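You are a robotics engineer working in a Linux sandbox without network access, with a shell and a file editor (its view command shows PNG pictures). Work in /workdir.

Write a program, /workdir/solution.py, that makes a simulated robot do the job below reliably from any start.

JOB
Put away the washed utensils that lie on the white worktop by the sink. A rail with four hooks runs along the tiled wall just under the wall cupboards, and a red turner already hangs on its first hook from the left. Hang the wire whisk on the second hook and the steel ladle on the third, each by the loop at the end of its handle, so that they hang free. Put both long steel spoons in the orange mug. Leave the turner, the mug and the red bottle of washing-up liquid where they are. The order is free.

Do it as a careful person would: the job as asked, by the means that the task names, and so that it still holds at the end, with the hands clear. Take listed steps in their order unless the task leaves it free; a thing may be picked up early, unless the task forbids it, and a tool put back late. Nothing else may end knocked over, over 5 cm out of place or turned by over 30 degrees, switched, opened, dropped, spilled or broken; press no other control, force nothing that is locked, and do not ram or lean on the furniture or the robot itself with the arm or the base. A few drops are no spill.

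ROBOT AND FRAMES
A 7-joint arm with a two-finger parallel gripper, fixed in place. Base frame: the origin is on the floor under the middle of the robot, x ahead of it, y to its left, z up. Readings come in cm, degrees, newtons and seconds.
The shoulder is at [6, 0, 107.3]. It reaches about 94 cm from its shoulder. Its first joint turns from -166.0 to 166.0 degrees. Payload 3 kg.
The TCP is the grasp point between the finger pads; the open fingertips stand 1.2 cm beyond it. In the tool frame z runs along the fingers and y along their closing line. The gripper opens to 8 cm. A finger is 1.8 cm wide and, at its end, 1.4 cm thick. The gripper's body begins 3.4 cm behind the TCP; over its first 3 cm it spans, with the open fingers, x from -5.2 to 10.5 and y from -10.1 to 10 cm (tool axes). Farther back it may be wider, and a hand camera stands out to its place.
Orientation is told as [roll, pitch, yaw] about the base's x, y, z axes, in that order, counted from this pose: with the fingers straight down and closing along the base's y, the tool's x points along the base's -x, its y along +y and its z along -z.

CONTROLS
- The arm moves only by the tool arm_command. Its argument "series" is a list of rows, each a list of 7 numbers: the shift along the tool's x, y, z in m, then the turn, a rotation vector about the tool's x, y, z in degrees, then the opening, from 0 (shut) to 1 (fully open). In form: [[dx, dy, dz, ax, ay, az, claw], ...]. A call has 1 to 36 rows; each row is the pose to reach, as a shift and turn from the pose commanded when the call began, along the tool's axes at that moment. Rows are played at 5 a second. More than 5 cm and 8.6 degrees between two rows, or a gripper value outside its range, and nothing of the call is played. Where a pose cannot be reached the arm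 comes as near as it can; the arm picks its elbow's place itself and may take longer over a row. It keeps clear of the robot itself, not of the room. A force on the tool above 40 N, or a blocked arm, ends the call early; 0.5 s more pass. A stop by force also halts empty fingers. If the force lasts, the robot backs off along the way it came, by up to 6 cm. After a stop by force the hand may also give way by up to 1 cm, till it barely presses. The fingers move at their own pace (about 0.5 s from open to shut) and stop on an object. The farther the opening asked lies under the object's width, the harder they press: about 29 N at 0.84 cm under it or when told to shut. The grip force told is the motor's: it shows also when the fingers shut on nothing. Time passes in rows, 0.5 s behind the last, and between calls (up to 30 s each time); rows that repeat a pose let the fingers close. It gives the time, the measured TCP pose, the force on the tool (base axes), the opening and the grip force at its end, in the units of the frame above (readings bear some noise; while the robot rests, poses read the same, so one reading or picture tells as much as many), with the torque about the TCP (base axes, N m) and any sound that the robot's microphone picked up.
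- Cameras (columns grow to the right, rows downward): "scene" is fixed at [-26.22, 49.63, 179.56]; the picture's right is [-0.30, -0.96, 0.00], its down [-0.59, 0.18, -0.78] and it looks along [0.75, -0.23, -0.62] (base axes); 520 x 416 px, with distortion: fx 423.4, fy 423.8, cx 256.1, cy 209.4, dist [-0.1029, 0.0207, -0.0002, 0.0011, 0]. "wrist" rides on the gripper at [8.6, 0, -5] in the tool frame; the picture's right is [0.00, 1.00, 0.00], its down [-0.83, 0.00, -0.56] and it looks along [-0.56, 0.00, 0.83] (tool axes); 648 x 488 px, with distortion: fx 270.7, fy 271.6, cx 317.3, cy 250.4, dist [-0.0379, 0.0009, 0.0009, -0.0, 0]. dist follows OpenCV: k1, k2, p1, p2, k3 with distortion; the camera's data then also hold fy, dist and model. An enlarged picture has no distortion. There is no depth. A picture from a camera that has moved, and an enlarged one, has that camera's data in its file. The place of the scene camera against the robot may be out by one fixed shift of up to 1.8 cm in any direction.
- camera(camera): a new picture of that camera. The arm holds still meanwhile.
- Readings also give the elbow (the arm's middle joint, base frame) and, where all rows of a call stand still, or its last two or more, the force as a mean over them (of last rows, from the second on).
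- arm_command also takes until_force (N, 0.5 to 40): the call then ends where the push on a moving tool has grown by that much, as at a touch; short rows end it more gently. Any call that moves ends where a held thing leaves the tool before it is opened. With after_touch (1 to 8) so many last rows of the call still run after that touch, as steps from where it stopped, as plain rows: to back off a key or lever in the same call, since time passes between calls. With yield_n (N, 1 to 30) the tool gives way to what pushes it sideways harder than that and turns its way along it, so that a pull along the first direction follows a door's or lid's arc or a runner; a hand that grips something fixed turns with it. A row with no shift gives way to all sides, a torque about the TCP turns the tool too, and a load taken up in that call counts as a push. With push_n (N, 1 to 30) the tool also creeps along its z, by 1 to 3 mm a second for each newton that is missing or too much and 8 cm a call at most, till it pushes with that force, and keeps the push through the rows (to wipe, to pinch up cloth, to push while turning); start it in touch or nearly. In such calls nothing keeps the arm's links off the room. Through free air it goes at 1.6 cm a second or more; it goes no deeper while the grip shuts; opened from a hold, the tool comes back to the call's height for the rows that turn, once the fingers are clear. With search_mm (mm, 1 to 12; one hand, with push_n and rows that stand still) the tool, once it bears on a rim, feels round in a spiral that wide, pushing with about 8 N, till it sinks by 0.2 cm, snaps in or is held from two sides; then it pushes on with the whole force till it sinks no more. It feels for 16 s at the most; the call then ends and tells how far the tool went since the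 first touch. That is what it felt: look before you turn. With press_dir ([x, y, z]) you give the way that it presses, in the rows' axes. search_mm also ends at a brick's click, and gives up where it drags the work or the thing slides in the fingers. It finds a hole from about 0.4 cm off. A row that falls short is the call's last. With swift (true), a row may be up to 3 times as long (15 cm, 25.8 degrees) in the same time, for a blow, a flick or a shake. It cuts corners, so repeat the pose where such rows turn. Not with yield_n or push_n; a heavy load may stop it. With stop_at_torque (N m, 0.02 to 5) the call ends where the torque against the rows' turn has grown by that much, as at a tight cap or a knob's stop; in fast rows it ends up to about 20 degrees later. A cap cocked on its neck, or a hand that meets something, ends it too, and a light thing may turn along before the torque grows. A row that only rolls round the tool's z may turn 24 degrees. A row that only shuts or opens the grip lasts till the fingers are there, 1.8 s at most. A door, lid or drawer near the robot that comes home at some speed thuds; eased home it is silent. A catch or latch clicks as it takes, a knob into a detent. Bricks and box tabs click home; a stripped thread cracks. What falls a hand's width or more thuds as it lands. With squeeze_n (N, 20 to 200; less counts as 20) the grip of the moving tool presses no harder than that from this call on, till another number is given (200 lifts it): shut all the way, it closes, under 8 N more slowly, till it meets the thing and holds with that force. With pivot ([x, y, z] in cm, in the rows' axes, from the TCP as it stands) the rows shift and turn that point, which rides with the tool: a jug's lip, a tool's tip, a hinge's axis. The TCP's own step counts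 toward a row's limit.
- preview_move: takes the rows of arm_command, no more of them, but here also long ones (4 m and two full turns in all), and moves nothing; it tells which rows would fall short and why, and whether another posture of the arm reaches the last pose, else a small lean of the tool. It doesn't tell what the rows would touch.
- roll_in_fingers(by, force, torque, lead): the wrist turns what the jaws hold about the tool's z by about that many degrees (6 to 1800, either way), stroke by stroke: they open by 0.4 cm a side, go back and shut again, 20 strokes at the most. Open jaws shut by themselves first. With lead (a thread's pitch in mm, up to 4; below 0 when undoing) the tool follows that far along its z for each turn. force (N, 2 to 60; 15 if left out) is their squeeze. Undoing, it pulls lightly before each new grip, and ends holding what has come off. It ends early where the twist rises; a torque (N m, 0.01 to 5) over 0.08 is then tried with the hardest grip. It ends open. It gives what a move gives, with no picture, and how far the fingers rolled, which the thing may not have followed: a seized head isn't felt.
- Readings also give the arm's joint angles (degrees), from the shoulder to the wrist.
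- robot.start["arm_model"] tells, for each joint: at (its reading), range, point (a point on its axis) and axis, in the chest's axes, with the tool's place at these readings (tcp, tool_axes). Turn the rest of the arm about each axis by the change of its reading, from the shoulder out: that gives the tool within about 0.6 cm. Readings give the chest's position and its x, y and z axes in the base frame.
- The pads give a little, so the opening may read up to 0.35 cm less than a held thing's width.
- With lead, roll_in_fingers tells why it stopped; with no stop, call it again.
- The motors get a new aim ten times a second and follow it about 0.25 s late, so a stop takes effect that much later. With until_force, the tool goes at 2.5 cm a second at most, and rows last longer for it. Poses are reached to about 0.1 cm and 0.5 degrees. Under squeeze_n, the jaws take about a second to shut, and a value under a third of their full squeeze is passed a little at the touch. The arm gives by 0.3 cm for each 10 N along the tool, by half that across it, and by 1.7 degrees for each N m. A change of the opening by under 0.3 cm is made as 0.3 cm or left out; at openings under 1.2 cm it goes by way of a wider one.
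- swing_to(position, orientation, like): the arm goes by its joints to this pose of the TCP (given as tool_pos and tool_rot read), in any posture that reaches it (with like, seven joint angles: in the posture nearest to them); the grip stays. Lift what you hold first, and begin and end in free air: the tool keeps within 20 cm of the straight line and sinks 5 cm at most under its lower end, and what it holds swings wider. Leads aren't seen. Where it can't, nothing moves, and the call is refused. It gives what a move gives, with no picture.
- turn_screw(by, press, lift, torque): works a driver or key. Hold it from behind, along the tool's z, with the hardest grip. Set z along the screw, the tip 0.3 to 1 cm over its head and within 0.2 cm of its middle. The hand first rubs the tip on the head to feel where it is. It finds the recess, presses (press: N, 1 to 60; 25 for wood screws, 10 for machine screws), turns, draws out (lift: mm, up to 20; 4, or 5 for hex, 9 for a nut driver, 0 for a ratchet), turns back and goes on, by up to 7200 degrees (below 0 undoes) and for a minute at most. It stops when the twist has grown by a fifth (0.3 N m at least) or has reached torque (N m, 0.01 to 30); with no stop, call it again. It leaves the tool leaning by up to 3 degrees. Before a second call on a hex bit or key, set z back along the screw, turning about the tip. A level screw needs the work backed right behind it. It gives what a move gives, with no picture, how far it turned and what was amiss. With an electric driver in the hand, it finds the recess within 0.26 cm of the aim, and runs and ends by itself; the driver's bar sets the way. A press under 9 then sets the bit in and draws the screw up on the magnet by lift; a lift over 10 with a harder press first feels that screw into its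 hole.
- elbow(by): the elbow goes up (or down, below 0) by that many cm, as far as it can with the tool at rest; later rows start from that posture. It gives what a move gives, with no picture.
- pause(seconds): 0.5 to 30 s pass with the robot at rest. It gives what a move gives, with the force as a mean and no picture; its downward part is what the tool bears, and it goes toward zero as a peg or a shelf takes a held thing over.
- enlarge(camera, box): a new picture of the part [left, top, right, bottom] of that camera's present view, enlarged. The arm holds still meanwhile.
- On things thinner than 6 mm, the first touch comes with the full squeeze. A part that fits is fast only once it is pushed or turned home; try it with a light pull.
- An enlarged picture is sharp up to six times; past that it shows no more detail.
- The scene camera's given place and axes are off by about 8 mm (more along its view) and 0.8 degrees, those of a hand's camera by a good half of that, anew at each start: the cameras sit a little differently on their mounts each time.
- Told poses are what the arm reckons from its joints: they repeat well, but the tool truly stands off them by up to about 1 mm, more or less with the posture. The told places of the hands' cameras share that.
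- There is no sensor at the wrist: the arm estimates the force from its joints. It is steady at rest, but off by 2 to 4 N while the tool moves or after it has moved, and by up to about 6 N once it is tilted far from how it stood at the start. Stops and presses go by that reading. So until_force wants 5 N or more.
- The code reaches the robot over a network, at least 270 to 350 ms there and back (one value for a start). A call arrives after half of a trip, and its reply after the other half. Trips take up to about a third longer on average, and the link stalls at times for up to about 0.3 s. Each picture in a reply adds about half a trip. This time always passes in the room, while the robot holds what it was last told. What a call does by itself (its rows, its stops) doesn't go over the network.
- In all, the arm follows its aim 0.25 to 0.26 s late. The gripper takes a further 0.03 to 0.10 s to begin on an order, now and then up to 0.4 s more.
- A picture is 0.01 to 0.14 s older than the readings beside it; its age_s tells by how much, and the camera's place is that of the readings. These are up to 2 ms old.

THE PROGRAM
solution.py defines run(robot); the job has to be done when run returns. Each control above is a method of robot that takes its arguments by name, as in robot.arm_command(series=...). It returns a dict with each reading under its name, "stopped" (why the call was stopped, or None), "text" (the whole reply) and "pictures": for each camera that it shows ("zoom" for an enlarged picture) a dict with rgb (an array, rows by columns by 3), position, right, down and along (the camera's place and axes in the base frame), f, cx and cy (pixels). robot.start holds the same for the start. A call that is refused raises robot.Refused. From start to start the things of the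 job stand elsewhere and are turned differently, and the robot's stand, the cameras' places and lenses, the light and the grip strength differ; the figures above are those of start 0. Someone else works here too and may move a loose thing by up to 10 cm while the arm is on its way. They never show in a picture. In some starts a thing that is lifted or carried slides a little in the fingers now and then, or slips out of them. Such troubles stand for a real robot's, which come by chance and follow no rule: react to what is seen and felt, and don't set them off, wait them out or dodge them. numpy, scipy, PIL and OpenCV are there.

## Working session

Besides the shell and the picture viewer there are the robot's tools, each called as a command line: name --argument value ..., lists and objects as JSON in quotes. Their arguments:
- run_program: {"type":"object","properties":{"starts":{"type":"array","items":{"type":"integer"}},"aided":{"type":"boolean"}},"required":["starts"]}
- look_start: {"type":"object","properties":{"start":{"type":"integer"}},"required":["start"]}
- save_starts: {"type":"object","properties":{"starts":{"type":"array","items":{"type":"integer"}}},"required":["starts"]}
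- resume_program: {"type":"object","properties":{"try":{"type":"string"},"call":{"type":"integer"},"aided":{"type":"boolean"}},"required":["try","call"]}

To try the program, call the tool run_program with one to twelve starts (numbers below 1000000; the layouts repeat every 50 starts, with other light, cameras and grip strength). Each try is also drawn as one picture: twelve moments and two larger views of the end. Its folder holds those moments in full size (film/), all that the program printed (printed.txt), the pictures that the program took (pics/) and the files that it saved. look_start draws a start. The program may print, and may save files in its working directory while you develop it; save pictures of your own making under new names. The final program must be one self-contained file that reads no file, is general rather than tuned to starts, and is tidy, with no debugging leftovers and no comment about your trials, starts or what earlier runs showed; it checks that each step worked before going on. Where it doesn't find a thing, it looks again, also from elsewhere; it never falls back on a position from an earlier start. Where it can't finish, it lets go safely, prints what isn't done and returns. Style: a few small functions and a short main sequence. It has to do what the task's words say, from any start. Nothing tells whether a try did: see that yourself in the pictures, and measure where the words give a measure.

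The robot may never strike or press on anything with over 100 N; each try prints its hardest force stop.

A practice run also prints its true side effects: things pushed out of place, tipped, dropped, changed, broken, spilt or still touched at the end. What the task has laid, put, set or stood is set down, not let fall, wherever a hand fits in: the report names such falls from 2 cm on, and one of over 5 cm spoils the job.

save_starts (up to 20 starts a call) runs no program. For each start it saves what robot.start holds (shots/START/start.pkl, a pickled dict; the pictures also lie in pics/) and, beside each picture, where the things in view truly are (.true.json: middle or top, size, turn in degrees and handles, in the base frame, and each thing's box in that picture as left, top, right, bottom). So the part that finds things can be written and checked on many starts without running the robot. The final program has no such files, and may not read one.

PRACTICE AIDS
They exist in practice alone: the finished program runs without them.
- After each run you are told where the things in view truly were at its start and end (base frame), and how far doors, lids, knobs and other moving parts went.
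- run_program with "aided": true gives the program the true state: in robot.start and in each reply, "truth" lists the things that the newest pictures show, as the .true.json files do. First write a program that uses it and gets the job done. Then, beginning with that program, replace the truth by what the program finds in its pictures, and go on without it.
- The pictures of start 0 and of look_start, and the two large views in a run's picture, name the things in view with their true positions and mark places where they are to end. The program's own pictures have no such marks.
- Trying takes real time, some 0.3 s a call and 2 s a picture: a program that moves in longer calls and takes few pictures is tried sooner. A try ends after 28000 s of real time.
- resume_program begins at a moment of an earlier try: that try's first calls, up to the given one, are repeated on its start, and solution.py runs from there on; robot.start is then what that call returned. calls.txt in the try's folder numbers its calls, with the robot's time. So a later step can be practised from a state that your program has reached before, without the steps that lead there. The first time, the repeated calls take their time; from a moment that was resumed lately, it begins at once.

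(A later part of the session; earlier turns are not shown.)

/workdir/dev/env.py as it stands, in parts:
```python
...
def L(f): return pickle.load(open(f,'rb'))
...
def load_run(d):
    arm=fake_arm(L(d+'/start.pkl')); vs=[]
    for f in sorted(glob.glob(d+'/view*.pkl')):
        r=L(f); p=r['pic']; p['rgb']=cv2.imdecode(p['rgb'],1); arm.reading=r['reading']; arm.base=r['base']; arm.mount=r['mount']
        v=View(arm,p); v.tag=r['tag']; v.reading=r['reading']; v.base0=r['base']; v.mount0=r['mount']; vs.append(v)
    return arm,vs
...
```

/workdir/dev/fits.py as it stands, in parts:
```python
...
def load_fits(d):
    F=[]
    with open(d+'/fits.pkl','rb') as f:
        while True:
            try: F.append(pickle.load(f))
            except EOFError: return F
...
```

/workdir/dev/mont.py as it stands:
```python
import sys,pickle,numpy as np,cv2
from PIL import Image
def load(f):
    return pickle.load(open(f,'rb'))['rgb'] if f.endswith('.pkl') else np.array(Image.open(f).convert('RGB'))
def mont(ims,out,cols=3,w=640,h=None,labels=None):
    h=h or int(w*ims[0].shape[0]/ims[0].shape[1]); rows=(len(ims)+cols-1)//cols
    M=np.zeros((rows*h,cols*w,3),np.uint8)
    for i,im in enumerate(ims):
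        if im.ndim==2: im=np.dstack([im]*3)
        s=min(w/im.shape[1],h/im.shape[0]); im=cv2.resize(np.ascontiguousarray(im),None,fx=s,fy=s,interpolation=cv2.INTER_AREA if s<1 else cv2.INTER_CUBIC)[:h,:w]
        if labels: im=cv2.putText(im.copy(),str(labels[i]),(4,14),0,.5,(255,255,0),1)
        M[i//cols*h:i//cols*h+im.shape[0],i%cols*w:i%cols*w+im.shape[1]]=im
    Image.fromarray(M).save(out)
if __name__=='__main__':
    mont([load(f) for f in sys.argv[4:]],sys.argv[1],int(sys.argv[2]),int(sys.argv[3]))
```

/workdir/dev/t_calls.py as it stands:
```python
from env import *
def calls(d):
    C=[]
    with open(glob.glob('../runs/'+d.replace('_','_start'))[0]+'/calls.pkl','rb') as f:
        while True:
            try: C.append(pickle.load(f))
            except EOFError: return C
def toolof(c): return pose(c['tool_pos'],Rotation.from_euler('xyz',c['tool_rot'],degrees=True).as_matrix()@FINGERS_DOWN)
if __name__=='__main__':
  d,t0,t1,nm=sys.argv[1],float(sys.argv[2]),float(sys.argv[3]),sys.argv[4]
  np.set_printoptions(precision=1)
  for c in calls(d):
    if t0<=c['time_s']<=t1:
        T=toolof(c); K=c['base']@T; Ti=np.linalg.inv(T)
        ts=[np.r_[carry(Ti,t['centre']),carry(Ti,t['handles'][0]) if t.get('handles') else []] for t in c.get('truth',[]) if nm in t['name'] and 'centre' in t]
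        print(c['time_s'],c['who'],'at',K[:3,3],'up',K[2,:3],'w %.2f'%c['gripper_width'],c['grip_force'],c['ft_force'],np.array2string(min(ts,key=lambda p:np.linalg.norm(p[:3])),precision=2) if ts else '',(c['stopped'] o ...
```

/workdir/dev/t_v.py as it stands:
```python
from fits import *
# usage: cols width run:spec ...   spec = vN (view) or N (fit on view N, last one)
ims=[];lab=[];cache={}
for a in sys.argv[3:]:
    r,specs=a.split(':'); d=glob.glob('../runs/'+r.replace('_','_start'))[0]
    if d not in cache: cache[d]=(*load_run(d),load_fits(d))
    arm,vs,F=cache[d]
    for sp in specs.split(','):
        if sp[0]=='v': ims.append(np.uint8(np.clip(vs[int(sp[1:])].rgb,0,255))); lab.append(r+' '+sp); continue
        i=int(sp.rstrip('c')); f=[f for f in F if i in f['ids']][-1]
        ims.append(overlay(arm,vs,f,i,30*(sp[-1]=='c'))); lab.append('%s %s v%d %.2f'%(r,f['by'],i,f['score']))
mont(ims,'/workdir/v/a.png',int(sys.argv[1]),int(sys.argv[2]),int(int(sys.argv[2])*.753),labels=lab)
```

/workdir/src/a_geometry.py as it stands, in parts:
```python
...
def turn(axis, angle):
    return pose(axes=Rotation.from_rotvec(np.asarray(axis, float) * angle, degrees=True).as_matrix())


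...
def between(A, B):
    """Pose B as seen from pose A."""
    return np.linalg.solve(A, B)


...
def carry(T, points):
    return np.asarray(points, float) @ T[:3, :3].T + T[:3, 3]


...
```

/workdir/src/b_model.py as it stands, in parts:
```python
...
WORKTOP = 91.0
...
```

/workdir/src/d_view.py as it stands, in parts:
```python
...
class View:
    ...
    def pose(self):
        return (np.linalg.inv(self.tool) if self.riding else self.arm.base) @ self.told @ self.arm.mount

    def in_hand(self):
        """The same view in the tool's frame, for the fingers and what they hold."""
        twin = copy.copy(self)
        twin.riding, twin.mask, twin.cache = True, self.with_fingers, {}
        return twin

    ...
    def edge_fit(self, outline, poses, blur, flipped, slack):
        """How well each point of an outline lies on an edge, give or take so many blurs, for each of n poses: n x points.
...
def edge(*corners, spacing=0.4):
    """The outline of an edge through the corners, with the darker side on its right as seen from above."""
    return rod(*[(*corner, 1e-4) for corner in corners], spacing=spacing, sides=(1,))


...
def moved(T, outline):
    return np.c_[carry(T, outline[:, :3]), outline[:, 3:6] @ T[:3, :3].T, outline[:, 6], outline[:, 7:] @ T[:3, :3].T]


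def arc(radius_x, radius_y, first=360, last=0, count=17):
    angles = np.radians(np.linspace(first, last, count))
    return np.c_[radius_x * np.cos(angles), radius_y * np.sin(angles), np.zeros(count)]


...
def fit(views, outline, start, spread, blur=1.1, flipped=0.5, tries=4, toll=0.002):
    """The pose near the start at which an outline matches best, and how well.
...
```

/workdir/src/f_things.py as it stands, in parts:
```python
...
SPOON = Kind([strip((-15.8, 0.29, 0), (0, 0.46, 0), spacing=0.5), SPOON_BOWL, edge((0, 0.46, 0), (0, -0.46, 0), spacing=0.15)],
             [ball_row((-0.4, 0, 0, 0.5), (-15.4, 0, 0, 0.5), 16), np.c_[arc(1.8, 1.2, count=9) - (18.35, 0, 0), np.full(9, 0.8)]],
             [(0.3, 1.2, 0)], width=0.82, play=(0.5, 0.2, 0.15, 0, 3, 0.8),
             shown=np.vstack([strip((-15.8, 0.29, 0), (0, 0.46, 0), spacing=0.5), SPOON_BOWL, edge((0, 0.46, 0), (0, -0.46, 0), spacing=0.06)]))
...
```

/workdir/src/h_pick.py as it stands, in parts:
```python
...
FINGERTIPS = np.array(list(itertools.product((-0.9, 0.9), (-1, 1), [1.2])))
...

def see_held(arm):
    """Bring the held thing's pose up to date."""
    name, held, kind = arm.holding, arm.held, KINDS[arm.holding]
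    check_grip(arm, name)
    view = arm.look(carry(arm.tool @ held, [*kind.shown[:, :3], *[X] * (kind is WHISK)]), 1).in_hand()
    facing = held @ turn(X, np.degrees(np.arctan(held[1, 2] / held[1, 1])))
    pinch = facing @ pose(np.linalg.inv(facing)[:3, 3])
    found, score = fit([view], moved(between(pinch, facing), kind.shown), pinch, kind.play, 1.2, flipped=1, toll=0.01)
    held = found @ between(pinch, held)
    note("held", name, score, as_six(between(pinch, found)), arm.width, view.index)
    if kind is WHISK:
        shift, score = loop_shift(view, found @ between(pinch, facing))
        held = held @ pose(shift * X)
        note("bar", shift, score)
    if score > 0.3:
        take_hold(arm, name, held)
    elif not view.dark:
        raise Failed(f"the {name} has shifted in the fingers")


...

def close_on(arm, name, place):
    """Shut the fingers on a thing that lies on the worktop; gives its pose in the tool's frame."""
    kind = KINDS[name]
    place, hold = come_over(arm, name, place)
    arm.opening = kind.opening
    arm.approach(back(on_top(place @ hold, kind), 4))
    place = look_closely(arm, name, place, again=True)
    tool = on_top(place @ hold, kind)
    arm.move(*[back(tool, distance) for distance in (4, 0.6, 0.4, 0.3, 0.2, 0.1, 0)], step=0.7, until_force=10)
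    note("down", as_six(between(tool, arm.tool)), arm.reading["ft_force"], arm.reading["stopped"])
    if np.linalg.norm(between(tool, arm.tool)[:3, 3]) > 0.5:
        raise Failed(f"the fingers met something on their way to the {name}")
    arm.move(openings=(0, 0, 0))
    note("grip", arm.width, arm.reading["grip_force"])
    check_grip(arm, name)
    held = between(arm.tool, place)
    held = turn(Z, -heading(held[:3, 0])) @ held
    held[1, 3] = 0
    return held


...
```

```bash
cd /workdir/dev && cat > /tmp/t8.py <<'E'
from t_calls import *
for d in sorted(glob.glob('../runs/03[128]_*')):
    C=calls(d.split('/')[-1].replace('_start','_'))
    for a,b in zip(C,C[1:]):
        if a['who']=='close_on' and b['who']=='close_on' and b['gripper_width']<a['gripper_width']-.3 and a['gripper_width']<3 and a['gripper_width']>2.3 and (b['gripper_width']<1 or b['stopped']) or (b['stopped'] and b['who']=='close_on'):
            K=a['base']@toolof(a); K2=b['base']@toolof(b); tips=carry(K,FINGERTIPS*(1,a['gripper_width']/2+1.3,1))[:,2]-WORKTOP
            print(d[8:],a['time_s'],'tips',tips,'F',a['ft_force'],'w',a['gripper_width'],'->',b['gripper_width'],b['grip_force'],b['ft_force'],'dz %.2f'%(K2-K)[2,3],'STOP'*bool(b['stopped']))
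E
./py /tmp/t8.py; grep -h -A14 "^\[35[12]\|^\[36[23]" ../runs/038_start109/log.txt | cut -c1-150 | tail -3; grep -A2 " 352\.\| 351\." ../runs/038_start115/calls.txt | head
```

```text
031_start55 132.4 tips [5.19 3.51 5.84 4.15] F [2.5, -2.2, -2.5] w 3.9 -> 3.9 0.0 [1.8, -3.0, 1.9] dz -3.44 STOP
031_start55 545.6 tips [3.87 3.85 4.04 4.02] F [2.0, -1.2, -0.2] w 2.99 -> 3.0 0.3 [1.4, -2.5, 0.7] dz -3.83 STOP
031_start55 656.6 tips [0.2  0.2  0.03 0.03] F [1.0, -3.2, 6.8] w 2.62 -> 0.73 37.0 [1.5, -1.2, 6.7] dz -0.01 
031_start55 750.8 tips [0.2  0.2  0.03 0.03] F [-0.5, -3.2, 4.7] w 2.62 -> 0.73 36.9 [-0.9, -4.2, 5.5] dz 0.00 
031_start55 890.0 tips [0.03 0.03 0.2  0.2 ] F [-0.8, -1.5, 3.4] w 2.99 -> 0.74 36.7 [0.0, -1.7, 3.5] dz -0.01 
031_start55 1011.5 tips [0.03 0.04 0.19 0.2 ] F [-1.0, -3.3, 4.2] w 2.92 -> 0.74 37.6 [0.3, -2.0, 3.5] dz 0.00 
031_start55 1149.3 tips [0.05 0.05 0.22 0.22] F [2.7, -2.1, 5.3] w 2.95 -> 0.74 37.1 [0.5, -2.0, 5.8] dz 0.00 
031_start55 1295.9 tips [0.05 0.04 0.21 0.2 ] F [-1.0, -0.7, 6.4] w 2.94 -> 0.74 37.1 [-1.5, -3.6, 7.9] dz -0.01 
031_start55 1427.7 tips [3.85 3.86 4.01 4.02] F [-0.1, -4.8, -0.3] w 3.01 -> 3.01 0.1 [-0.2, -2.2, 0.5] dz -3.82 STOP
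031_start64 243.9 tips [3.86 3.87 4.02 4.03] F [-0.4, -1.3, -0.5] w 3.02 -> 3.02 0.1 [1.0, -0.9, 0.3] dz -3.84 STOP
031_start64 328.2 tips [ 0.19  0.17  0.02 -0.  ] F [-1.0, -0.4, 3.6] w 2.58 -> 0.84 39.3 [-0.6, -0.8, 4.6] dz -0.01 
031_start64 430.4 tips [ 0.16  0.16 -0.01 -0.01] F [-1.6, -0.6, 5.1] w 2.63 -> 0.76 38.8 [-0.9, -1.0, 5.2] dz 0.00 
031_start68 549.3 tips [3.87 3.87 4.04 4.04] F [-1.3, -0.1, 2.2] w 2.96 -> 2.96 0.0 [-2.2, -0.4, 0.7] dz -3.86 STOP
031_start68 619.7 tips [0.22 0.22 0.05 0.05] F [-0.2, -0.4, 5.9] w 2.67 -> 0.75 20.7 [-0.7, 0.2, 6.3] dz 0.00 
031_start68 707.7 tips [0.28 0.27 0.12 0.11] F [-2.8, -1.3, 6.8] w 2.55 -> 0.78 21.1 [-1.8, -0.8, 7.1] dz -0.01 
031_start72 141.3 tips [5.11 3.45 5.76 4.09] F [0.7, 0.3, 0.8] w 3.83 -> 3.83 0.1 [1.0, -1.6, 0.5] dz -3.39 STOP
031_start72 372.5 tips [3.83 3.84 4.   4.  ] F [-0.9, 1.0, -0.4] w 3.0 -> 3.0 0.1 [0.2, -0.3, 0.6] dz -3.77 STOP
031_start72 596.0 tips [0.19 0.19 0.02 0.02] F [-0.5, 1.5, 5.1] w 2.64 -> 0.79 44.2 [-0.4, -0.2, 4.2] dz 0.00 
031_start72 652.0 tips [0.21 0.21 0.04 0.04] F [-0.3, -1.7, 3.7] w 2.64 -> 0.73 43.8 [0.3, -0.4, 3.6] dz 0.00 
031_start72 764.4 tips [3.86 3.84 4.03 4.01] F [0.8, 0.0, 0.4] w 3.0 -> 3.0 0.1 [-0.3, 0.4, 1.4] dz -3.83 STOP
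031_start73 138.4 tips [5.3  3.63 5.72 4.05] F [-1.0, 0.0, -0.3] w 3.89 -> 3.89 0.0 [-0.7, -0.2, -0.1] dz -3.59 STOP
031_start73 360.5 tips [0.19 0.19 0.02 0.02] F [-1.7, -0.9, 2.2] w 2.64 -> 0.76 40.5 [-0.1, 0.6, 1.8] dz 0.00 
031_start73 421.9 tips [ 0.12  0.14 -0.05 -0.03] F [-3.3, -1.0, 3.0] w 2.61 -> 0.76 39.8 [-2.7, 0.3, 3.4] dz -0.01 
031_start76 505.4 tips [0.23 0.23 0.06 0.06] F [0.7, 0.1, 3.1] w 2.64 -> 0.77 34.3 [-0.6, 0.7, 4.6] dz 0.00 
031_start76 568.4 tips [0.2  0.2  0.03 0.03] F [-0.1, -3.1, 3.2] w 2.6 -> 0.75 33.9 [-0.5, -0.9, 2.0] dz 0.00 
031_start76 737.2 tips [0.24 0.24 0.07 0.07] F [1.3, -0.3, 2.4] w 2.64 -> 0.73 33.8 [0.4, -1.8, 3.7] dz 0.00 
032_start51 341.2 tips [ 0.15  0.15 -0.01 -0.02] F [-0.4, -0.7, 2.6] w 2.58 -> 0.75 42.1 [-0.5, -1.3, 2.2] dz 0.00 
032_start51 428.5 tips [ 0.35  0.36 -0.01 -0.  ] F [1.2, -1.9, 3.7] w 2.61 -> 0.82 42.2 [1.1, -0.6, 3.4] dz 0.05 
032_start54 538.6 tips [0.1  0.1  0.18 0.18] F [-0.5, -1.9, -2.0] w 2.97 -> 0.73 26.9 [0.8, -0.8, 0.3] dz 0.19 
032_start54 624.5 tips [0.21 0.21 0.04 0.04] F [2.6, -1.0, 4.4] w 2.66 -> 0.8 26.9 [2.1, -0.8, 3.2] dz 0.00 
032_start54 709.1 tips [0.21 0.21 0.04 0.04] F [1.4, 1.6, 5.2] w 2.55 -> 0.77 26.9 [2.0, -0.2, 3.5] dz 0.00 
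032_start54 833.8 tips [0.13 0.13 0.19 0.19] F [2.2, -0.2, -0.4] w 2.97 -> 0.42 27.0 [3.1, -0.2, 0.5] dz -0.04 
032_start54 958.5 tips [0.09 0.09 0.17 0.17] F [2.9, 1.2, -0.5] w 2.97 -> 0.73 27.2 [2.6, 1.1, 1.6] dz 0.17 
032_start54 1157.4 tips [0.07 0.06 0.14 0.13] F [0.7, -0.6, -0.5] w 2.94 -> 0.77 27.5 [2.3, -1.2, 2.5] dz 0.15 
032_start56 393.6 tips [0.07 0.06 0.14 0.13] F [2.4, -0.9, -0.4] w 2.93 -> 0.98 31.2 [1.5, -0.4, 2.3] dz 0.10 
032_start56 608.7 tips [0.2  0.2  0.03 0.03] F [0.1, -1.9, 1.5] w 2.59 -> 0.77 31.0 [-0.8, -1.6, 4.7] dz 0.00 
032_start56 695.1 tips [0.19 0.2  0.01 0.02] F [0.1, 0.3, 4.0] w 2.66 -> 0.77 30.4 [0.5, -0.1, 4.6] dz -0.01 
032_start57 434.7 tips [ 0.16  0.17 -0.    0.01] F [1.0, -0.5, 0.8] w 2.67 -> 0.76 26.7 [-1.1, -0.3, 2.2] dz -0.01 
032_start57 517.0 tips [ 0.16  0.16 -0.01 -0.01] F [-1.0, 0.8, 1.9] w 2.58 -> 0.77 26.9 [-1.4, 1.2, 2.9] dz 0.00 
032_start58 238.5 tips [4.09 4.08 4.16 4.15] F [1.0, 0.9, 0.3] w 2.94 -> 2.94 0.1 [0.3, 0.8, 1.5] dz -0.01 STOP
032_start58 454.3 tips [0.18 0.18 0.02 0.01] F [-0.8, 0.2, 3.8] w 2.57 -> 0.73 42.2 [-0.5, 0.0, 4.3] dz 0.00 
032_start58 555.7 tips [ 0.14  0.14 -0.03 -0.03] F [0.2, 0.8, 4.3] w 2.61 -> 0.73 41.8 [0.0, 0.6, 4.2] dz 0.00 
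032_start58 656.8 tips [ 0.16  0.16 -0.01 -0.01] F [0.3, 0.3, 5.8] w 2.57 -> 0.76 42.1 [0.2, 0.4, 4.7] dz 0.00 
032_start59 398.6 tips [0.19 0.19 0.02 0.02] F [-0.7, 0.1, 3.9] w 2.66 -> 0.76 36.7 [-0.4, 1.1, 7.4] dz -0.01 
032_start59 473.2 tips [0.2  0.2  0.03 0.03] F [-0.5, -0.2, 5.1] w 2.63 -> 0.76 37.5 [0.0, 0.5, 5.5] dz 0.00 
032_start59 564.8 tips [0.21 0.21 0.04 0.04] F [0.9, -0.1, 2.6] w 2.63 -> 0.76 37.2 [1.0, -0.3, 5.7] dz 0.00 
032_start60 163.8 tips [5.33 3.65 5.98 4.3 ] F [1.7, 0.7, 1.2] w 3.91 -> 3.94 0.1 [0.4, -0.5, 1.8] dz -2.63 STOP
032_start60 478.4 tips [0.2  0.2  0.03 0.03] F [-2.4, -1.5, 4.7] w 2.66 -> 0.84 36.6 [-1.9, -1.0, 5.4] dz 0.00 
032_start60 564.0 tips [0.2  0.2  0.03 0.03] F [-0.1, -0.9, 4.2] w 2.62 -> 0.77 37.2 [-1.6, -1.7, 6.2] dz 0.00 
032_start60 647.7 tips [0.21 0.21 0.04 0.04] F [-1.0, -1.7, 4.7] w 2.59 -> 0.77 36.9 [-0.9, -1.9, 6.4] dz 0.00 
038_start100 387.9 tips [0.19 0.19 0.02 0.02] F [-1.2, -1.4, 2.9] w 2.58 -> 0.75 44.0 [0.6, 0.2, 1.9] dz 0.00 
038_start100 472.9 tips [0.23 0.22 0.07 0.06] F [-2.0, -0.4, 5.8] w 2.59 -> 0.75 44.0 [0.7, 0.8, 5.5] dz 0.00 
038_start103 508.8 tips [0.2  0.2  0.03 0.03] F [0.5, 0.7, 4.0] w 2.67 -> 0.75 29.1 [-0.6, 1.7, 6.2] dz 0.00 
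038_start103 624.0 tips [0.24 0.21 0.08 0.05] F [-0.4, 0.1, 4.3] w 2.67 -> 0.75 29.0 [-1.1, -0.6, 4.1] dz -0.01 
038_start106 363.0 tips [0.19 0.19 0.02 0.02] F [-0.9, 0.5, 3.8] w 2.59 -> 0.77 33.8 [-1.3, 0.2, 4.4] dz -0.01 
038_start106 456.3 tips [0.19 0.19 0.02 0.02] F [0.6, -0.3, 2.1] w 2.61 -> 0.75 33.8 [-1.2, -0.2, 5.6] dz 0.00 
038_start109 362.2 tips [0.19 0.19 0.02 0.02] F [0.2, -0.4, 2.8] w 2.6 -> 0.88 5.1 [-0.2, 0.5, -1.4] dz 0.00 STOP
038_start109 437.3 tips [0.2  0.2  0.04 0.04] F [2.4, -0.2, 1.8] w 2.56 -> 0.73 41.1 [1.1, -1.7, 4.5] dz 0.00 
038_start109 515.7 tips [0.18 0.18 0.02 0.01] F [-1.1, -1.9, 5.4] w 2.65 -> 0.76 40.7 [-1.0, -2.1, 5.0] dz 0.00 
038_start112 515.6 tips [0.19 0.2  0.01 0.02] F [0.3, -1.9, 2.5] w 2.66 -> 0.8 41.6 [0.3, -1.5, 3.8] dz 0.00 
038_start112 586.2 tips [0.2  0.21 0.02 0.03] F [-0.2, -0.6, 3.2] w 2.66 -> 0.73 42.2 [1.3, -0.6, 2.8] dz 0.00 
038_start115 351.4 tips [0.23 0.23 0.06 0.06] F [-2.4, 0.9, 6.8] w 2.66 -> 1.25 0.1 [-0.4, 0.7, 0.2] dz 0.00 STOP
038_start115 444.8 tips [0.21 0.21 0.04 0.04] F [-2.3, -1.8, 7.0] w 2.57 -> 1.23 0.0 [-1.0, 1.1, 0.6] dz 0.00 STOP
038_start115 538.1 tips [0.2  0.2  0.03 0.03] F [-2.6, -0.4, 8.2] w 2.66 -> 0.75 38.5 [-2.3, -0.4, 9.8] dz 0.00 
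038_start115 644.7 tips [0.22 0.23 0.06 0.07] F [-1.4, 1.8, 5.3] w 2.62 -> 0.75 38.2 [-2.5, -1.5, 6.6] dz -0.02 
[440/1130]    TRUE in hand pick [-4.37  0.03  1.41] 
[442/1138] held first spoon 0.80 [-0.12 -0.09 -0.12 -0.   -0.48  0.3 ] 0.71 41
[442/1139] mug plan (285, 24, 0) 3 [  31.98  -51.19  -21.26  154.22  -49.69   57.1  -114.07]
183 351.4 s arm_command
184 352.5 s arm_command
185 353.9 s arm_command
186 355.5 s arm_command
```

```bash
cd /workdir/dev && grep -A8 "mug plan" ../runs/038_start106/log.txt | cut -c1-190; grep -h "lowered" ../runs/03[128]_*/log.txt | grep -v "\] *\[" | grep -v expected | cut -c1-75 | head -0; for d in ../runs/03[128]_*; do grep -h -A6 "mug plan" $d/log.txt | grep "mug plan\|lowered\|moved" | sed 's/\[[0-9]*\/[0-9]*\] //; s/the force on the tool.*;/F/; s/the commanded.*one//' | cut -c1-62 | sed 's/\(mug plan ([^)]*)\).*/\1/' | tr '\n' ' ' | sed "s/mug plan/\n$(basename $d)/g"; done
```

```text
[368/975] mug plan (270, 24, 0) 1 [  16.26  -29.21  -19.27  140.86  -45.2    48.07 -112.2 ]
[396/1060] held first spoon 0.60 [ 0.15 -0.19 -0.03 -0.   -2.06 -0.11] 0.77 32
[396/1064] close mug 1.15 [ 0.12  0.19 -0.    0.    0.   -2.1 ] 0.00 33
[406/1090]    TRUE in hand stand_in_mug [-5.16 -0.02  0.99] [ 0.05 -0.04 -0.58]
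[406/1090]    TRUE moved stand_in_mug mug [-1.4  1.4  0.1]
[406/1090] lowered 0 0.16 [0.6, -1.6, 3.6] None 0.77
[410/1098]    TRUE in hand stand_in_mug [-5.41 -0.09  2.43] [-0.24 -0.07  1.44]
[422/1125] stands 0.98 -88.91 [-0.45  0.17  0.39 -0.   -0.56  0.5 ] 34
[447/1173] close second spoon 0.80 [-0.59  0.15 -0.01  0.   -0.   -0.04] 0.00 35
--
[462/1212] mug plan (270, 24, 0) 0 [ -18.62  -28.84   11.28  143.26  -24.49   39.17 -126.63]
[488/1280] held second spoon 0.61 [ 0.06 -0.23 -0.07 -0.    0.28  0.16] 0.75 38
[488/1283] close mug 1.19 [ 1.69 -0.18  0.    0.    0.   -0.02] 0.00 39
[498/1309]    TRUE in hand stand_in_mug [-5.11 -0.06  1.05] [-0.01 -0.08 -0.43]
[498/1309]    TRUE moved stand_in_mug mug [-0.8  0.8  0. ]
[498/1309] lowered 0 0.24 [-0.3, -3.5, 6.7] None 0.75
[501/1319]    TRUE in hand stand_in_mug [-5.29 -0.2   2.51] [-0.18 -0.13  1.45]
[514/1346] stands 0.84 -89.75 [-0.15 -0.23  0.63 -0.    1.86 -1.87] 40
[530/1378] hangs whisk 0.75 41

031_start55 (330, 24, 0) lowered 0.09 [1.1, -0.9, 2.1] None 0.73 
031_start64 (270, 24, 60) lowered 0.00 [-2.1, -2.8, 1.2] None 0.84 
031_start64 (270, 24, 60) lowered -0.01 [-0.8, -3.0, 0.0] None 0.76 
031_start68 (240, 24, 30) lowered 0.03 [-2.2, 1.2, 2.4] None 0.75 
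031_start68 (240, 24, 30) lowered 0.01 [-3.1, 2.2, 3.0] None 0.78 
031_start72 (270, 24, 60) lowered 0.02 [-1.3, -3.4, 1.4] None 0.79 
031_start72 (270, 24, 60) lowered -0.00 [0.9, -3.6, 3.1] None 0.73 
031_start73 (150, 24, 60) lowered 0.28 [1.4, -4.6, 3.2] stopped in row 28: F the command 
031_start73 (150, 30, 0) lowered 0.01 [-1.4, -1.7, 0.0] None 0.76 
031_start76 (75, 24, -90) lowered 0.24 [2.1, 0.9, 4.7] None 0.75 
031_start76 (90, 30, -90) lowered 3.42 [3.8, -1.1, -1.3] stopped in row 22: F the comman 
031_start76 (90, 30, -90) lowered -0.01 [3.0, -0.9, -1.4] None 0.73 
032_start51 (285, 24, 0) lowered 0 0.04 [2.3, 1.6, 0.1] None 0.75 
032_start51 (285, 24, 0) lowered 0 0.01 [2.0, 1.6, 0.8] None 0.82 
032_start54 (195, 24, 90) lowered 0 0.32 [1.3, -2.3, 2.9] None 0.80 
032_start54 (165, 24, 135) lowered 0 0.26 [1.0, -2.5, 4.1] None 0.77 
032_start56 (270, 24, 0) lowered 0 -0.00 [1.2, -0.9, -2.0] None 0.77 
032_start56 (270, 24, 0) lowered 0 0.02 [-0.3, -1.3, -1.7] None 0.77 
032_start57 (270, 24, 60) lowered 0 0.10 [0.3, -0.9, -1.8] None 0.76 
032_start57 (270, 30, 30) lowered 0 0.03 [0.2, 0.8, -3.0] None 0.76 
032_start58 (225, 24, 60) lowered 0 -0.05 [0.0, 0.0, 2.1] None 0.73 
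032_start58 (225, 24, 60) lowered 0 -0.05 [0.5, -0.1, 0.6] None 0.76 
032_start59 (240, 24, 30) lowered 0 0.12 [0.5, 1.1, 0.3] None 0.76 
032_start59 (240, 24, 30) lowered 0 0.03 [2.5, -1.1, -0.8] None 0.76 
032_start60 (270, 24, 0) lowered 0 0.51 [-2.6, 1.4, -3.3] stopped in row 28: F the comm 
032_start60 (270, 24, 0) lowered 0 0.05 [-4.4, 3.7, -4.0] None 0.74 
038_start100 (210, 24, 60) lowered 0 0.00 [-1.6, -0.4, 0.2] None 0.75 
038_start100 (210, 24, 60) lowered 0 0.03 [-0.5, -1.0, 1.5] None 0.75 
038_start103 (225, 24, 30) lowered 0 0.32 [-0.2, 1.0, 6.3] None 0.75 
038_start103 (225, 24, 30) lowered 0 -0.01 [1.1, 1.8, 0.5] None 0.72 
038_start106 (270, 24, 0)    TRUE moved stand_in_mug mug [-1.4  1.4  0.1] lowered 0 0.16 [0.6, -1.6, 3.6] None 0.77 
038_start106 (270, 24, 0)    TRUE moved stand_in_mug mug [-0.8  0.8  0. ] lowered 0 0.24 [-0.3, -3.5, 6.7] None 0.75 
038_start109 (285, 24, 0) lowered 0 -0.02 [-0.4, -1.1, 0.7] None 0.71 
038_start109 (240, 24, 30) lowered 0 -0.04 [0.2, 0.7, -1.0] None 0.76 
038_start112 (300, 15, 0) lowered 0 0.01 [-0.9, -1.5, -1.1] None 0.80 
038_start112 (300, 15, 0) lowered 0 -0.06 [-0.2, -1.9, -0.8] None 0.73 
038_start115 (240, 30, 30) lowered 0 -0.04 [-1.7, -2.0, 1.0] None 0.75 
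038_start115 (240, 24, 30) lowered 0 -0.02 [-2.9, -0.1, 0.4] None 0.75 
```

```bash
cd /workdir/dev && cat > /tmp/t9.py <<'E'
from t_calls import *
for d in sorted(glob.glob('../runs/03[128]_*')):
    C=calls(d.split('/')[-1].replace('_start','_')); last=None; first=None
    for c in C:
        if c['holding'] and 'spoon' in c['holding']:
            Ti=np.linalg.inv(toolof(c)); ts=[carry(Ti,t['centre']) for t in c.get('truth',[]) if 'spoon' in t['name']]
            if not ts: continue
            t=min(ts,key=np.linalg.norm); e=carry(c['held'],-10.45*X)
            if c['who']=='pick' and first is None: first=(t,e)
            if c['who']=='stand_in_mug' and c['gripper_width']<1:
                if last is None: last=[]
                last.append((t,e,c['time_s']))
        elif last or first:
            if last and len(last)>1: 
                t,e,tt=last[-2]; print(d[8:],tt,'pick true',first[0],'est',first[1],'| above true',t,'est',e,'err',e-t,'pitch err %.0f'%np.degrees(np.arctan2(e[2],-e[0])-np.arctan2(t[2],-t[0])))
            last=first=None
E
./py /tmp/t9.py; ./py t_v.py 2 648 038_106:31,32,37,38
```

```text
031_start55 796.2 pick true [-4.44  0.01  1.51] est [-5.43  0.    1.31] | above true [-4.37  0.03  1.52] est [-4.3   0.06  1.15] err [ 0.06  0.03 -0.37] pitch err -4
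031_start64 359.9 pick true [-8.13  0.09  1.77] est [-8.33 -0.    1.54] | above true [-8.22 -0.08  1.88] est [-8.38 -0.03  1.8 ] err [-0.15  0.05 -0.08] pitch err -1
031_start64 458.8 pick true [-5.29  0.02  1.53] est [-5.36 -0.    1.25] | above true [-5.32 -0.05  1.67] est [-5.3  -0.06  1.43] err [ 0.02 -0.01 -0.24] pitch err -2
031_start68 637.0 pick true [-3.53  0.06  1.47] est [-5.28 -0.    1.31] | above true [-3.61  0.14  1.47] est [-3.8  -0.1   1.11] err [-0.19 -0.25 -0.36] pitch err -6
031_start68 740.5 pick true [-4.85 -0.03  1.58] est [-5.32 -0.    1.34] | above true [-4.83  0.13  1.51] est [-5.23 -0.12  1.35] err [-0.4  -0.25 -0.16] pitch err -3
031_start72 619.7 pick true [-7.19 -0.04  1.66] est [-7.34 -0.    1.44] | above true [-7.13 -0.04  2.14] est [-7.11  0.09  2.14] err [ 0.02  0.12 -0.01] pitch err -0
031_start72 671.3 pick true [-4.75 -0.01  1.53] est [-5.35 -0.    1.33] | above true [-4.71 -0.03  1.48] est [-4.58  0.09  1.44] err [ 0.13  0.12 -0.05] pitch err -0
031_start73 377.4 pick true [-5.34  0.    1.59] est [-5.35  0.    1.3 ] | above true [-5.3  -0.06  1.99] est [-5.22  0.03  1.46] err [ 0.08  0.09 -0.53] pitch err -5
031_start73 442.3 pick true [-5.31  0.01  1.45] est [-5.38  0.    1.21] | above true [-5.24 -0.05  1.77] est [-5.32 -0.05  1.6 ] err [-0.08 -0.   -0.16] pitch err -2
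031_start76 523.7 pick true [-5.09  0.05  1.59] est [-5.32 -0.    1.35] | above true [-5.11 -0.08  1.72] est [-4.97  0.01  1.05] err [ 0.14  0.09 -0.67] pitch err -7
031_start76 608.1 pick true [-4.73 -0.02  1.5 ] est [-5.36 -0.    1.31] | above true [-4.67 -0.07  1.7 ] est [-4.51 -0.04  1.33] err [ 0.16  0.03 -0.37] pitch err -4
031_start76 781.4 pick true [-4.06  0.    1.53] est [-5.42 -0.    1.33] | above true [-3.94 -0.09  1.78] est [-4.33 -0.01  1.3 ] err [-0.39  0.08 -0.48] pitch err -8
032_start51 375.5 pick true [-5.33  0.05  1.53] est [-5.39 -0.    1.24] | above true [-5.18  0.1   1.57] est [-5.16  0.14  1.42] err [ 0.02  0.04 -0.15] pitch err -1
032_start51 460.7 pick true [-8.18 -0.08  2.88] est [-8.17  0.    2.49] | above true [-8.02  0.09  2.91] est [-8.15  0.16  2.62] err [-0.13  0.07 -0.29] pitch err -2
032_start54 655.8 pick true [-7.08  0.02  1.78] est [-7.38 -0.    1.5 ] | above true [-7.16 -0.05  2.16] est [-6.76  0.16  1.75] err [ 0.4   0.21 -0.41] pitch err -2
032_start54 745.0 pick true [-5.1   0.03  1.49] est [-5.38 -0.    1.29] | above true [-5.22 -0.08  1.48] est [-4.82  0.15  1.28] err [ 0.4   0.23 -0.2 ] pitch err -1
032_start56 642.5 pick true [-5.11 -0.06  1.58] est [-5.38 -0.    1.29] | above true [-5.14  0.    1.53] est [-5.24  0.11  1.26] err [-0.09  0.1  -0.27] pitch err -3
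032_start56 732.4 pick true [-5.09  0.04  1.58] est [-5.36  0.    1.3 ] | above true [-5.12 -0.01  1.56] est [-5.16  0.11  1.26] err [-0.04  0.12 -0.3 ] pitch err -3
032_start57 459.3 pick true [-4.9  -0.01  1.45] est [-5.33  0.    1.25] | above true [-4.97 -0.14  1.56] est [-4.96  0.03  1.14] err [ 0.01  0.17 -0.42] pitch err -4
032_start57 531.4 pick true [-5.15 -0.06  1.54] est [-5.38 -0.    1.24] | above true [-5.13 -0.09  1.54] est [-5.32 -0.03  1.18] err [-0.19  0.05 -0.36] pitch err -4
032_start58 487.1 pick true [-5.1   0.01  1.48] est [-5.41  0.    1.28] | above true [-5.08 -0.09  1.56] est [-5.29  0.05  1.62] err [-0.21  0.13  0.06] pitch err -0
032_start58 677.7 pick true [-5.51  0.04  1.49] est [-5.39  0.    1.25] | above true [-5.6  -0.03  1.57] est [-5.49 -0.01  1.59] err [0.11 0.02 0.03] pitch err 1
032_start59 412.8 pick true [-5.45 -0.05  1.52] est [-5.42  0.    1.28] | above true [-5.32  0.04  1.92] est [-5.42 -0.18  1.5 ] err [-0.1  -0.21 -0.42] pitch err -4
032_start59 579.1 pick true [-5.35  0.04  1.59] est [-5.43 -0.    1.32] | above true [-5.27  0.01  1.93] est [-5.08  0.05  1.55] err [ 0.19  0.04 -0.38] pitch err -3
032_start60 507.2 pick true [-8.28  0.03  1.83] est [-8.4   0.    1.56] | above true [-8.12  0.    3.01] est [-8.12  0.13  2.07] err [ 0.    0.13 -0.94] pitch err -6
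032_start60 661.1 pick true [-5.29  0.03  1.6 ] est [-5.37  0.    1.29] | above true [-5.31 -0.02  1.59] est [-5.34 -0.    1.39] err [-0.03  0.02 -0.2 ] pitch err -2
038_start100 404.6 pick true [-5.3  -0.02  1.54] est [-5.35  0.    1.28] | above true [-5.41 -0.02  1.5 ] est [-5.55  0.08  1.54] err [-0.14  0.1   0.03] pitch err -0
038_start100 506.2 pick true [-5.4   0.01  1.6 ] est [-5.44 -0.    1.31] | above true [-5.58 -0.06  1.47] est [-5.18  0.01  1.83] err [0.39 0.07 0.36] pitch err 5
038_start103 539.0 pick true [-5.08 -0.04  1.55] est [-5.38  0.    1.27] | above true [-4.99  0.02  1.99] est [-5.13 -0.09  1.39] err [-0.14 -0.11 -0.6 ] pitch err -7
038_start103 640.2 pick true [-4.1   0.02  1.36] est [-4.41 -0.    1.19] | above true [-4.02  0.01  1.62] est [-4.25 -0.12  1.27] err [-0.23 -0.13 -0.34] pitch err -5
038_start106 399.9 pick true [-5.21  0.02  1.57] est [-5.33 -0.    1.26] | above true [-5.25  0.03  1.55] est [-4.96  0.01  1.68] err [ 0.29 -0.01  0.13] pitch err 2
038_start106 491.6 pick true [-5.1   0.01  1.49] est [-5.39  0.    1.28] | above true [-5.04  0.05  1.58] est [-5.14  0.02  1.84] err [-0.11 -0.04  0.26] pitch err 2
038_start109 452.8 pick true [-4.37  0.03  1.41] est [-4.42  0.    1.22] | above true [-4.28 -0.03  1.46] est [-4.16  0.1   1.58] err [0.12 0.13 0.12] pitch err 2
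038_start109 529.4 pick true [-5.21  0.04  1.51] est [-5.35  0.    1.26] | above true [-5.26  0.04  1.54] est [-5.18  0.01  1.39] err [ 0.08 -0.03 -0.15] pitch err -1
038_start112 545.6 pick true [-7.11 -0.02  1.76] est [-7.37  0.    1.48] | above true [-7.09 -0.04  1.74] est [-7.29 -0.13  1.76] err [-0.2  -0.09  0.01] pitch err -0
038_start112 615.6 pick true [-5.06 -0.03  1.55] est [-5.34  0.    1.31] | above true [-5.06 -0.02  1.55] est [-5.13 -0.05  1.47] err [-0.07 -0.03 -0.08] pitch err -1
038_start115 570.6 pick true [-5.2  -0.07  1.55] est [-5.3   0.    1.29] | above true [-5.29  0.01  1.53] est [-5.12  0.21  1.77] err [0.17 0.19 0.24] pitch err 3
038_start115 679.5 pick true [-5.12 -0.05  1.51] est [-5.31  0.    1.3 ] | above true [-5.21 -0.07  1.5 ] est [-4.87  0.17  1.85] err [0.34 0.23 0.35] pitch err 5
```

View /workdir/v/a.png

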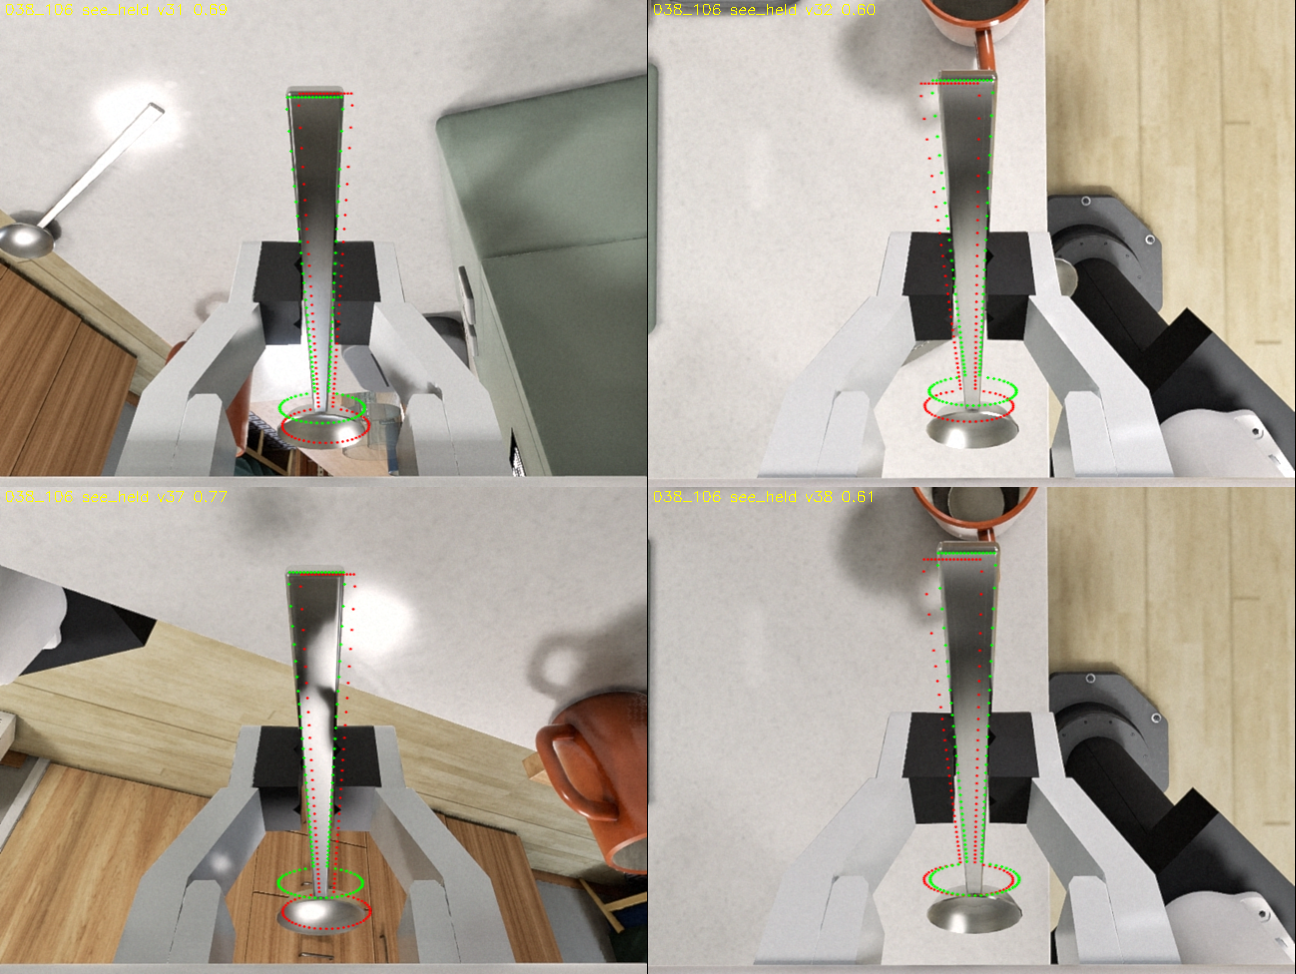

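```bash
cd /workdir/dev && cat > /tmp/t10.py <<'E'
from fits import *
from t_calls import calls,toolof
data=[]
for d in sorted(glob.glob('../runs/03[128]_*')):
    arm,vs=load_run(d); C=calls(d.split('/')[-1].replace('_start','_'))
    for f in load_fits(d):
        if f['by']!='see_held' or len(f['outline'])!=len(SPOON.shown): continue
        v=vs[f['ids'][0]]; cs=[c for c in C if c['time_s']<=v.reading['time_s']]
        c=cs[-1]
        Ti=np.linalg.inv(toolof(c)); ts=[carry(Ti,t['centre']) for t in c.get('truth',[]) if 'spoon' in t['name']]
        if not ts: continue
        first=[x for x in cs if x['who']=='pick' and x['holding']==c['holding']][-1]
        data.append((d[8:],arm,v,f,c['held'],first['held'],min(ts,key=np.linalg.norm),c['who']))
for x in data: x[1].robot=types.SimpleNamespace(start=x[1].robot.start)
pickle.dump(data,open('/tmp/sp.pkl','wb')); print(len(data))
E
./py /tmp/t10.py; cat > /tmp/t11.py <<'E'
from env import *
data=L('/tmp/sp.pkl'); R=[]; ims=[];lab=[]
def pitch(p): return np.degrees(np.arctan2(p[2]-1.0,-p[0]))
for name,arm,v,f,held,first,t,who in data:
    arm.base,arm.mount=f['base'],f['mount']; v=v.in_hand(); v.arm=arm
    held=first
    pinch=held@pose(np.linalg.inv(held)[:3,3]*(1,0,0))
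    found,score=fit([v],moved(between(pinch,held),SPOON.shown[SPOON.shown[:,0]>-15.9]),pinch,(.5,.2,.1,0,0.01,.8),1.2,flipped=1,toll=.01,tries=2)
    h=between(pinch,held); ang=np.arange(-14,8,.25); P=np.array([found@turn(Y,a)@h for a in ang])
    B=moved(pose((-18.35,0,0)),edge(*arc(2.58,1.98,345,15),spacing=.15))
    e=v.edge_fit(B,P,1.2,1,0); far=B[:,0]<-18.35-.9; near=B[:,0]>-18.35+.9; side=~far&~near
    parts=np.array([e[:,m].mean(1) for m in(far,near,side)])
    res=[ang[np.argmax(s)] for s in (parts.mean(0),parts.min(0),parts.min(0)+parts.mean(0),parts.min(0)+parts.mean(0)-(ang/8)**2*.3)]
    est=lambda a: pitch(carry(found@turn(Y,a)@h,(-10.45,0,-.27)))
    R.append([est(a)-pitch(t) for a in [0]+res]+[pitch(carry(f['T']@between(f['start'],data[len(R)][4]),(-10.45,0,-.27)))-pitch(t)])
    print(name,who,v.index if hasattr(v,'index') else '',np.array(R[-1]).round(1),'%.2f'%(parts.min(0)+parts.mean(0)).max(),flush=True) if np.abs(R[-1][3])>2.5 else 0
R=np.array(R); print(R.mean(0),R.std(0),R.min(0),R.max(0))
E
./py /tmp/t11.py
```

```text
76
031_start64 stand_in_mug  [-1.  13.2  6.1 12.5 -1.   1.1] 0.05
031_start72 pick  [-0.7  3.6  3.6  3.6 -0.7  2.6] 0.00
031_start72 pick  [0.1 5.4 6.7 5.4 5.4 2.7] 0.18
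032_start51 pick  [ 1.5 13.4  4.7  3.5  3.3  3.9] 0.04
032_start54 pick  [ 1.2 15.   3.7 15.   1.2  2.9] 0.03
032_start54 pick  [1.9 4.7 5.9 4.7 4.7 3.1] 0.15
032_start57 pick  [-0.1  3.   3.   3.   3.   3.8] 0.34
032_start58 pick  [ 2.5 15.1  7.6  7.6  2.5  7.7] 0.00
032_start58 stand_in_mug  [ 2.3 15.9  9.   9.   2.3  4.4] 0.05
032_start58 pick  [-0.2 13.2  4.7  4.7 -0.2  6.1] 0.00
032_start58 stand_in_mug  [ 1.9 15.   4.1  8.3  1.9  3.7] 0.01
032_start59 pick  [ 1.2 13.7  2.5 14.   1.7  1.9] 0.10
032_start59 pick  [ 1.  13.1 13.1 13.1  2.7  3. ] 0.39
032_start60 pick  [3.4 1.4 3.4 3.4 3.4 3.5] 0.36
038_start100 pick  [ 0.4 13.5 13.  13.   1.2  5.5] 0.40
038_start100 stand_in_mug  [ 1.7 13.4  5.1 13.4  2.2  2.4] 0.04
038_start100 stand_in_mug  [0.4 6.  6.  6.  1.1 6.6] 0.20
038_start103 pick  [ 0.3 12.8  7.2  6.7  0.3  0.9] 0.04
038_start103 pick  [ 1.  13.4  3.1 13.4  1.  -0.7] 0.13
038_start106 pick  [ 1.8 14.   4.5  4.3  4.3  2.6] 0.05
038_start106 stand_in_mug  [ 1.4 13.4  4.9  4.9  2.2  4.2] 0.02
038_start106 pick  [ 1.2 15.2  2.2 15.2  1.2  5.6] 0.06
038_start106 stand_in_mug  [ 2.4 14.5  6.5  6.2  2.9  6.4] 0.05
038_start109 stand_in_mug  [-0.5  3.6 11.9 11.1 -1.   4.4] 0.16
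038_start109 pick  [-0.  12.7  1.  12.7  0.7  0.9] 0.17
038_start112 pick  [ 1.7 14.   5.  13.3  1.7  2.9] 0.05
038_start112 pick  [1.7 5.4 6.8 5.4 5.4 3. ] 0.13
038_start115 pick  [ 1.4 14.7  6.9  6.9  1.4  3.6] 0.00
038_start115 stand_in_mug  [-0.  15.3  6.   7.6 -0.   5.2] 0.01
038_start115 pick  [-0.2 13.9  7.6  7.6 -0.2  4.7] 0.00
038_start115 stand_in_mug  [ 2.3 16.7  4.1  4.1  2.3  6.8] 0.00
[0.56 5.06 3.54 3.44 0.78 1.78] [1.46 6.54 3.63 4.91 1.67 2.42] [-3.68 -2.46 -2.46 -2.46 -2.46 -3.78] [ 3.37 16.7  13.15 15.24  5.36  7.75]
```

```bash
cd /workdir/dev && cat > /tmp/t11.py <<'E'
from env import *
data=L('/tmp/sp.pkl'); R=[]; S=[]
def pitch(p): return np.degrees(np.arctan2(p[2]-1.0,-p[0]))
for name,arm,v,f,held,first,t,who in data:
    arm.base,arm.mount=f['base'],f['mount']; v=v.in_hand(); v.arm=arm
    held=first; r=[]; s=[]
    pinch=held@pose(np.linalg.inv(held)[:3,3]); h=between(pinch,held)
    for play in ((.5,.2,0,0,0,.8),(.5,.2,.1,0,1.5,.8),(.5,.2,.15,0,3,.8)):
        found,score=fit([v],moved(h,SPOON.shown[SPOON.shown[:,0]>-15.9]),pinch,play,1.2,flipped=1,toll=.01,tries=3)
        p=carry(found@h,(-10.45,0,-.27)); r+=[pitch(p)-pitch(t),p[0]-t[0]]; s.append(score)
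    R.append(r); S.append(s)
R=np.array(R); print(R.mean(0),R.std(0),R.min(0),R.max(0),np.min(S,0),np.mean(S,0),sep='\n')
E
./py /tmp/t11.py
```

```text
[-0.4  -0.05  1.37 -0.04  2.12 -0.05]
[1.17 0.2  1.68 0.2  1.89 0.22]
[-4.49 -0.57 -3.6  -0.44 -3.23 -0.64]
[1.02 0.37 6.18 0.45 7.79 0.52]
[0.73 0.84 0.84]
[0.99 1.07 1.09]
```

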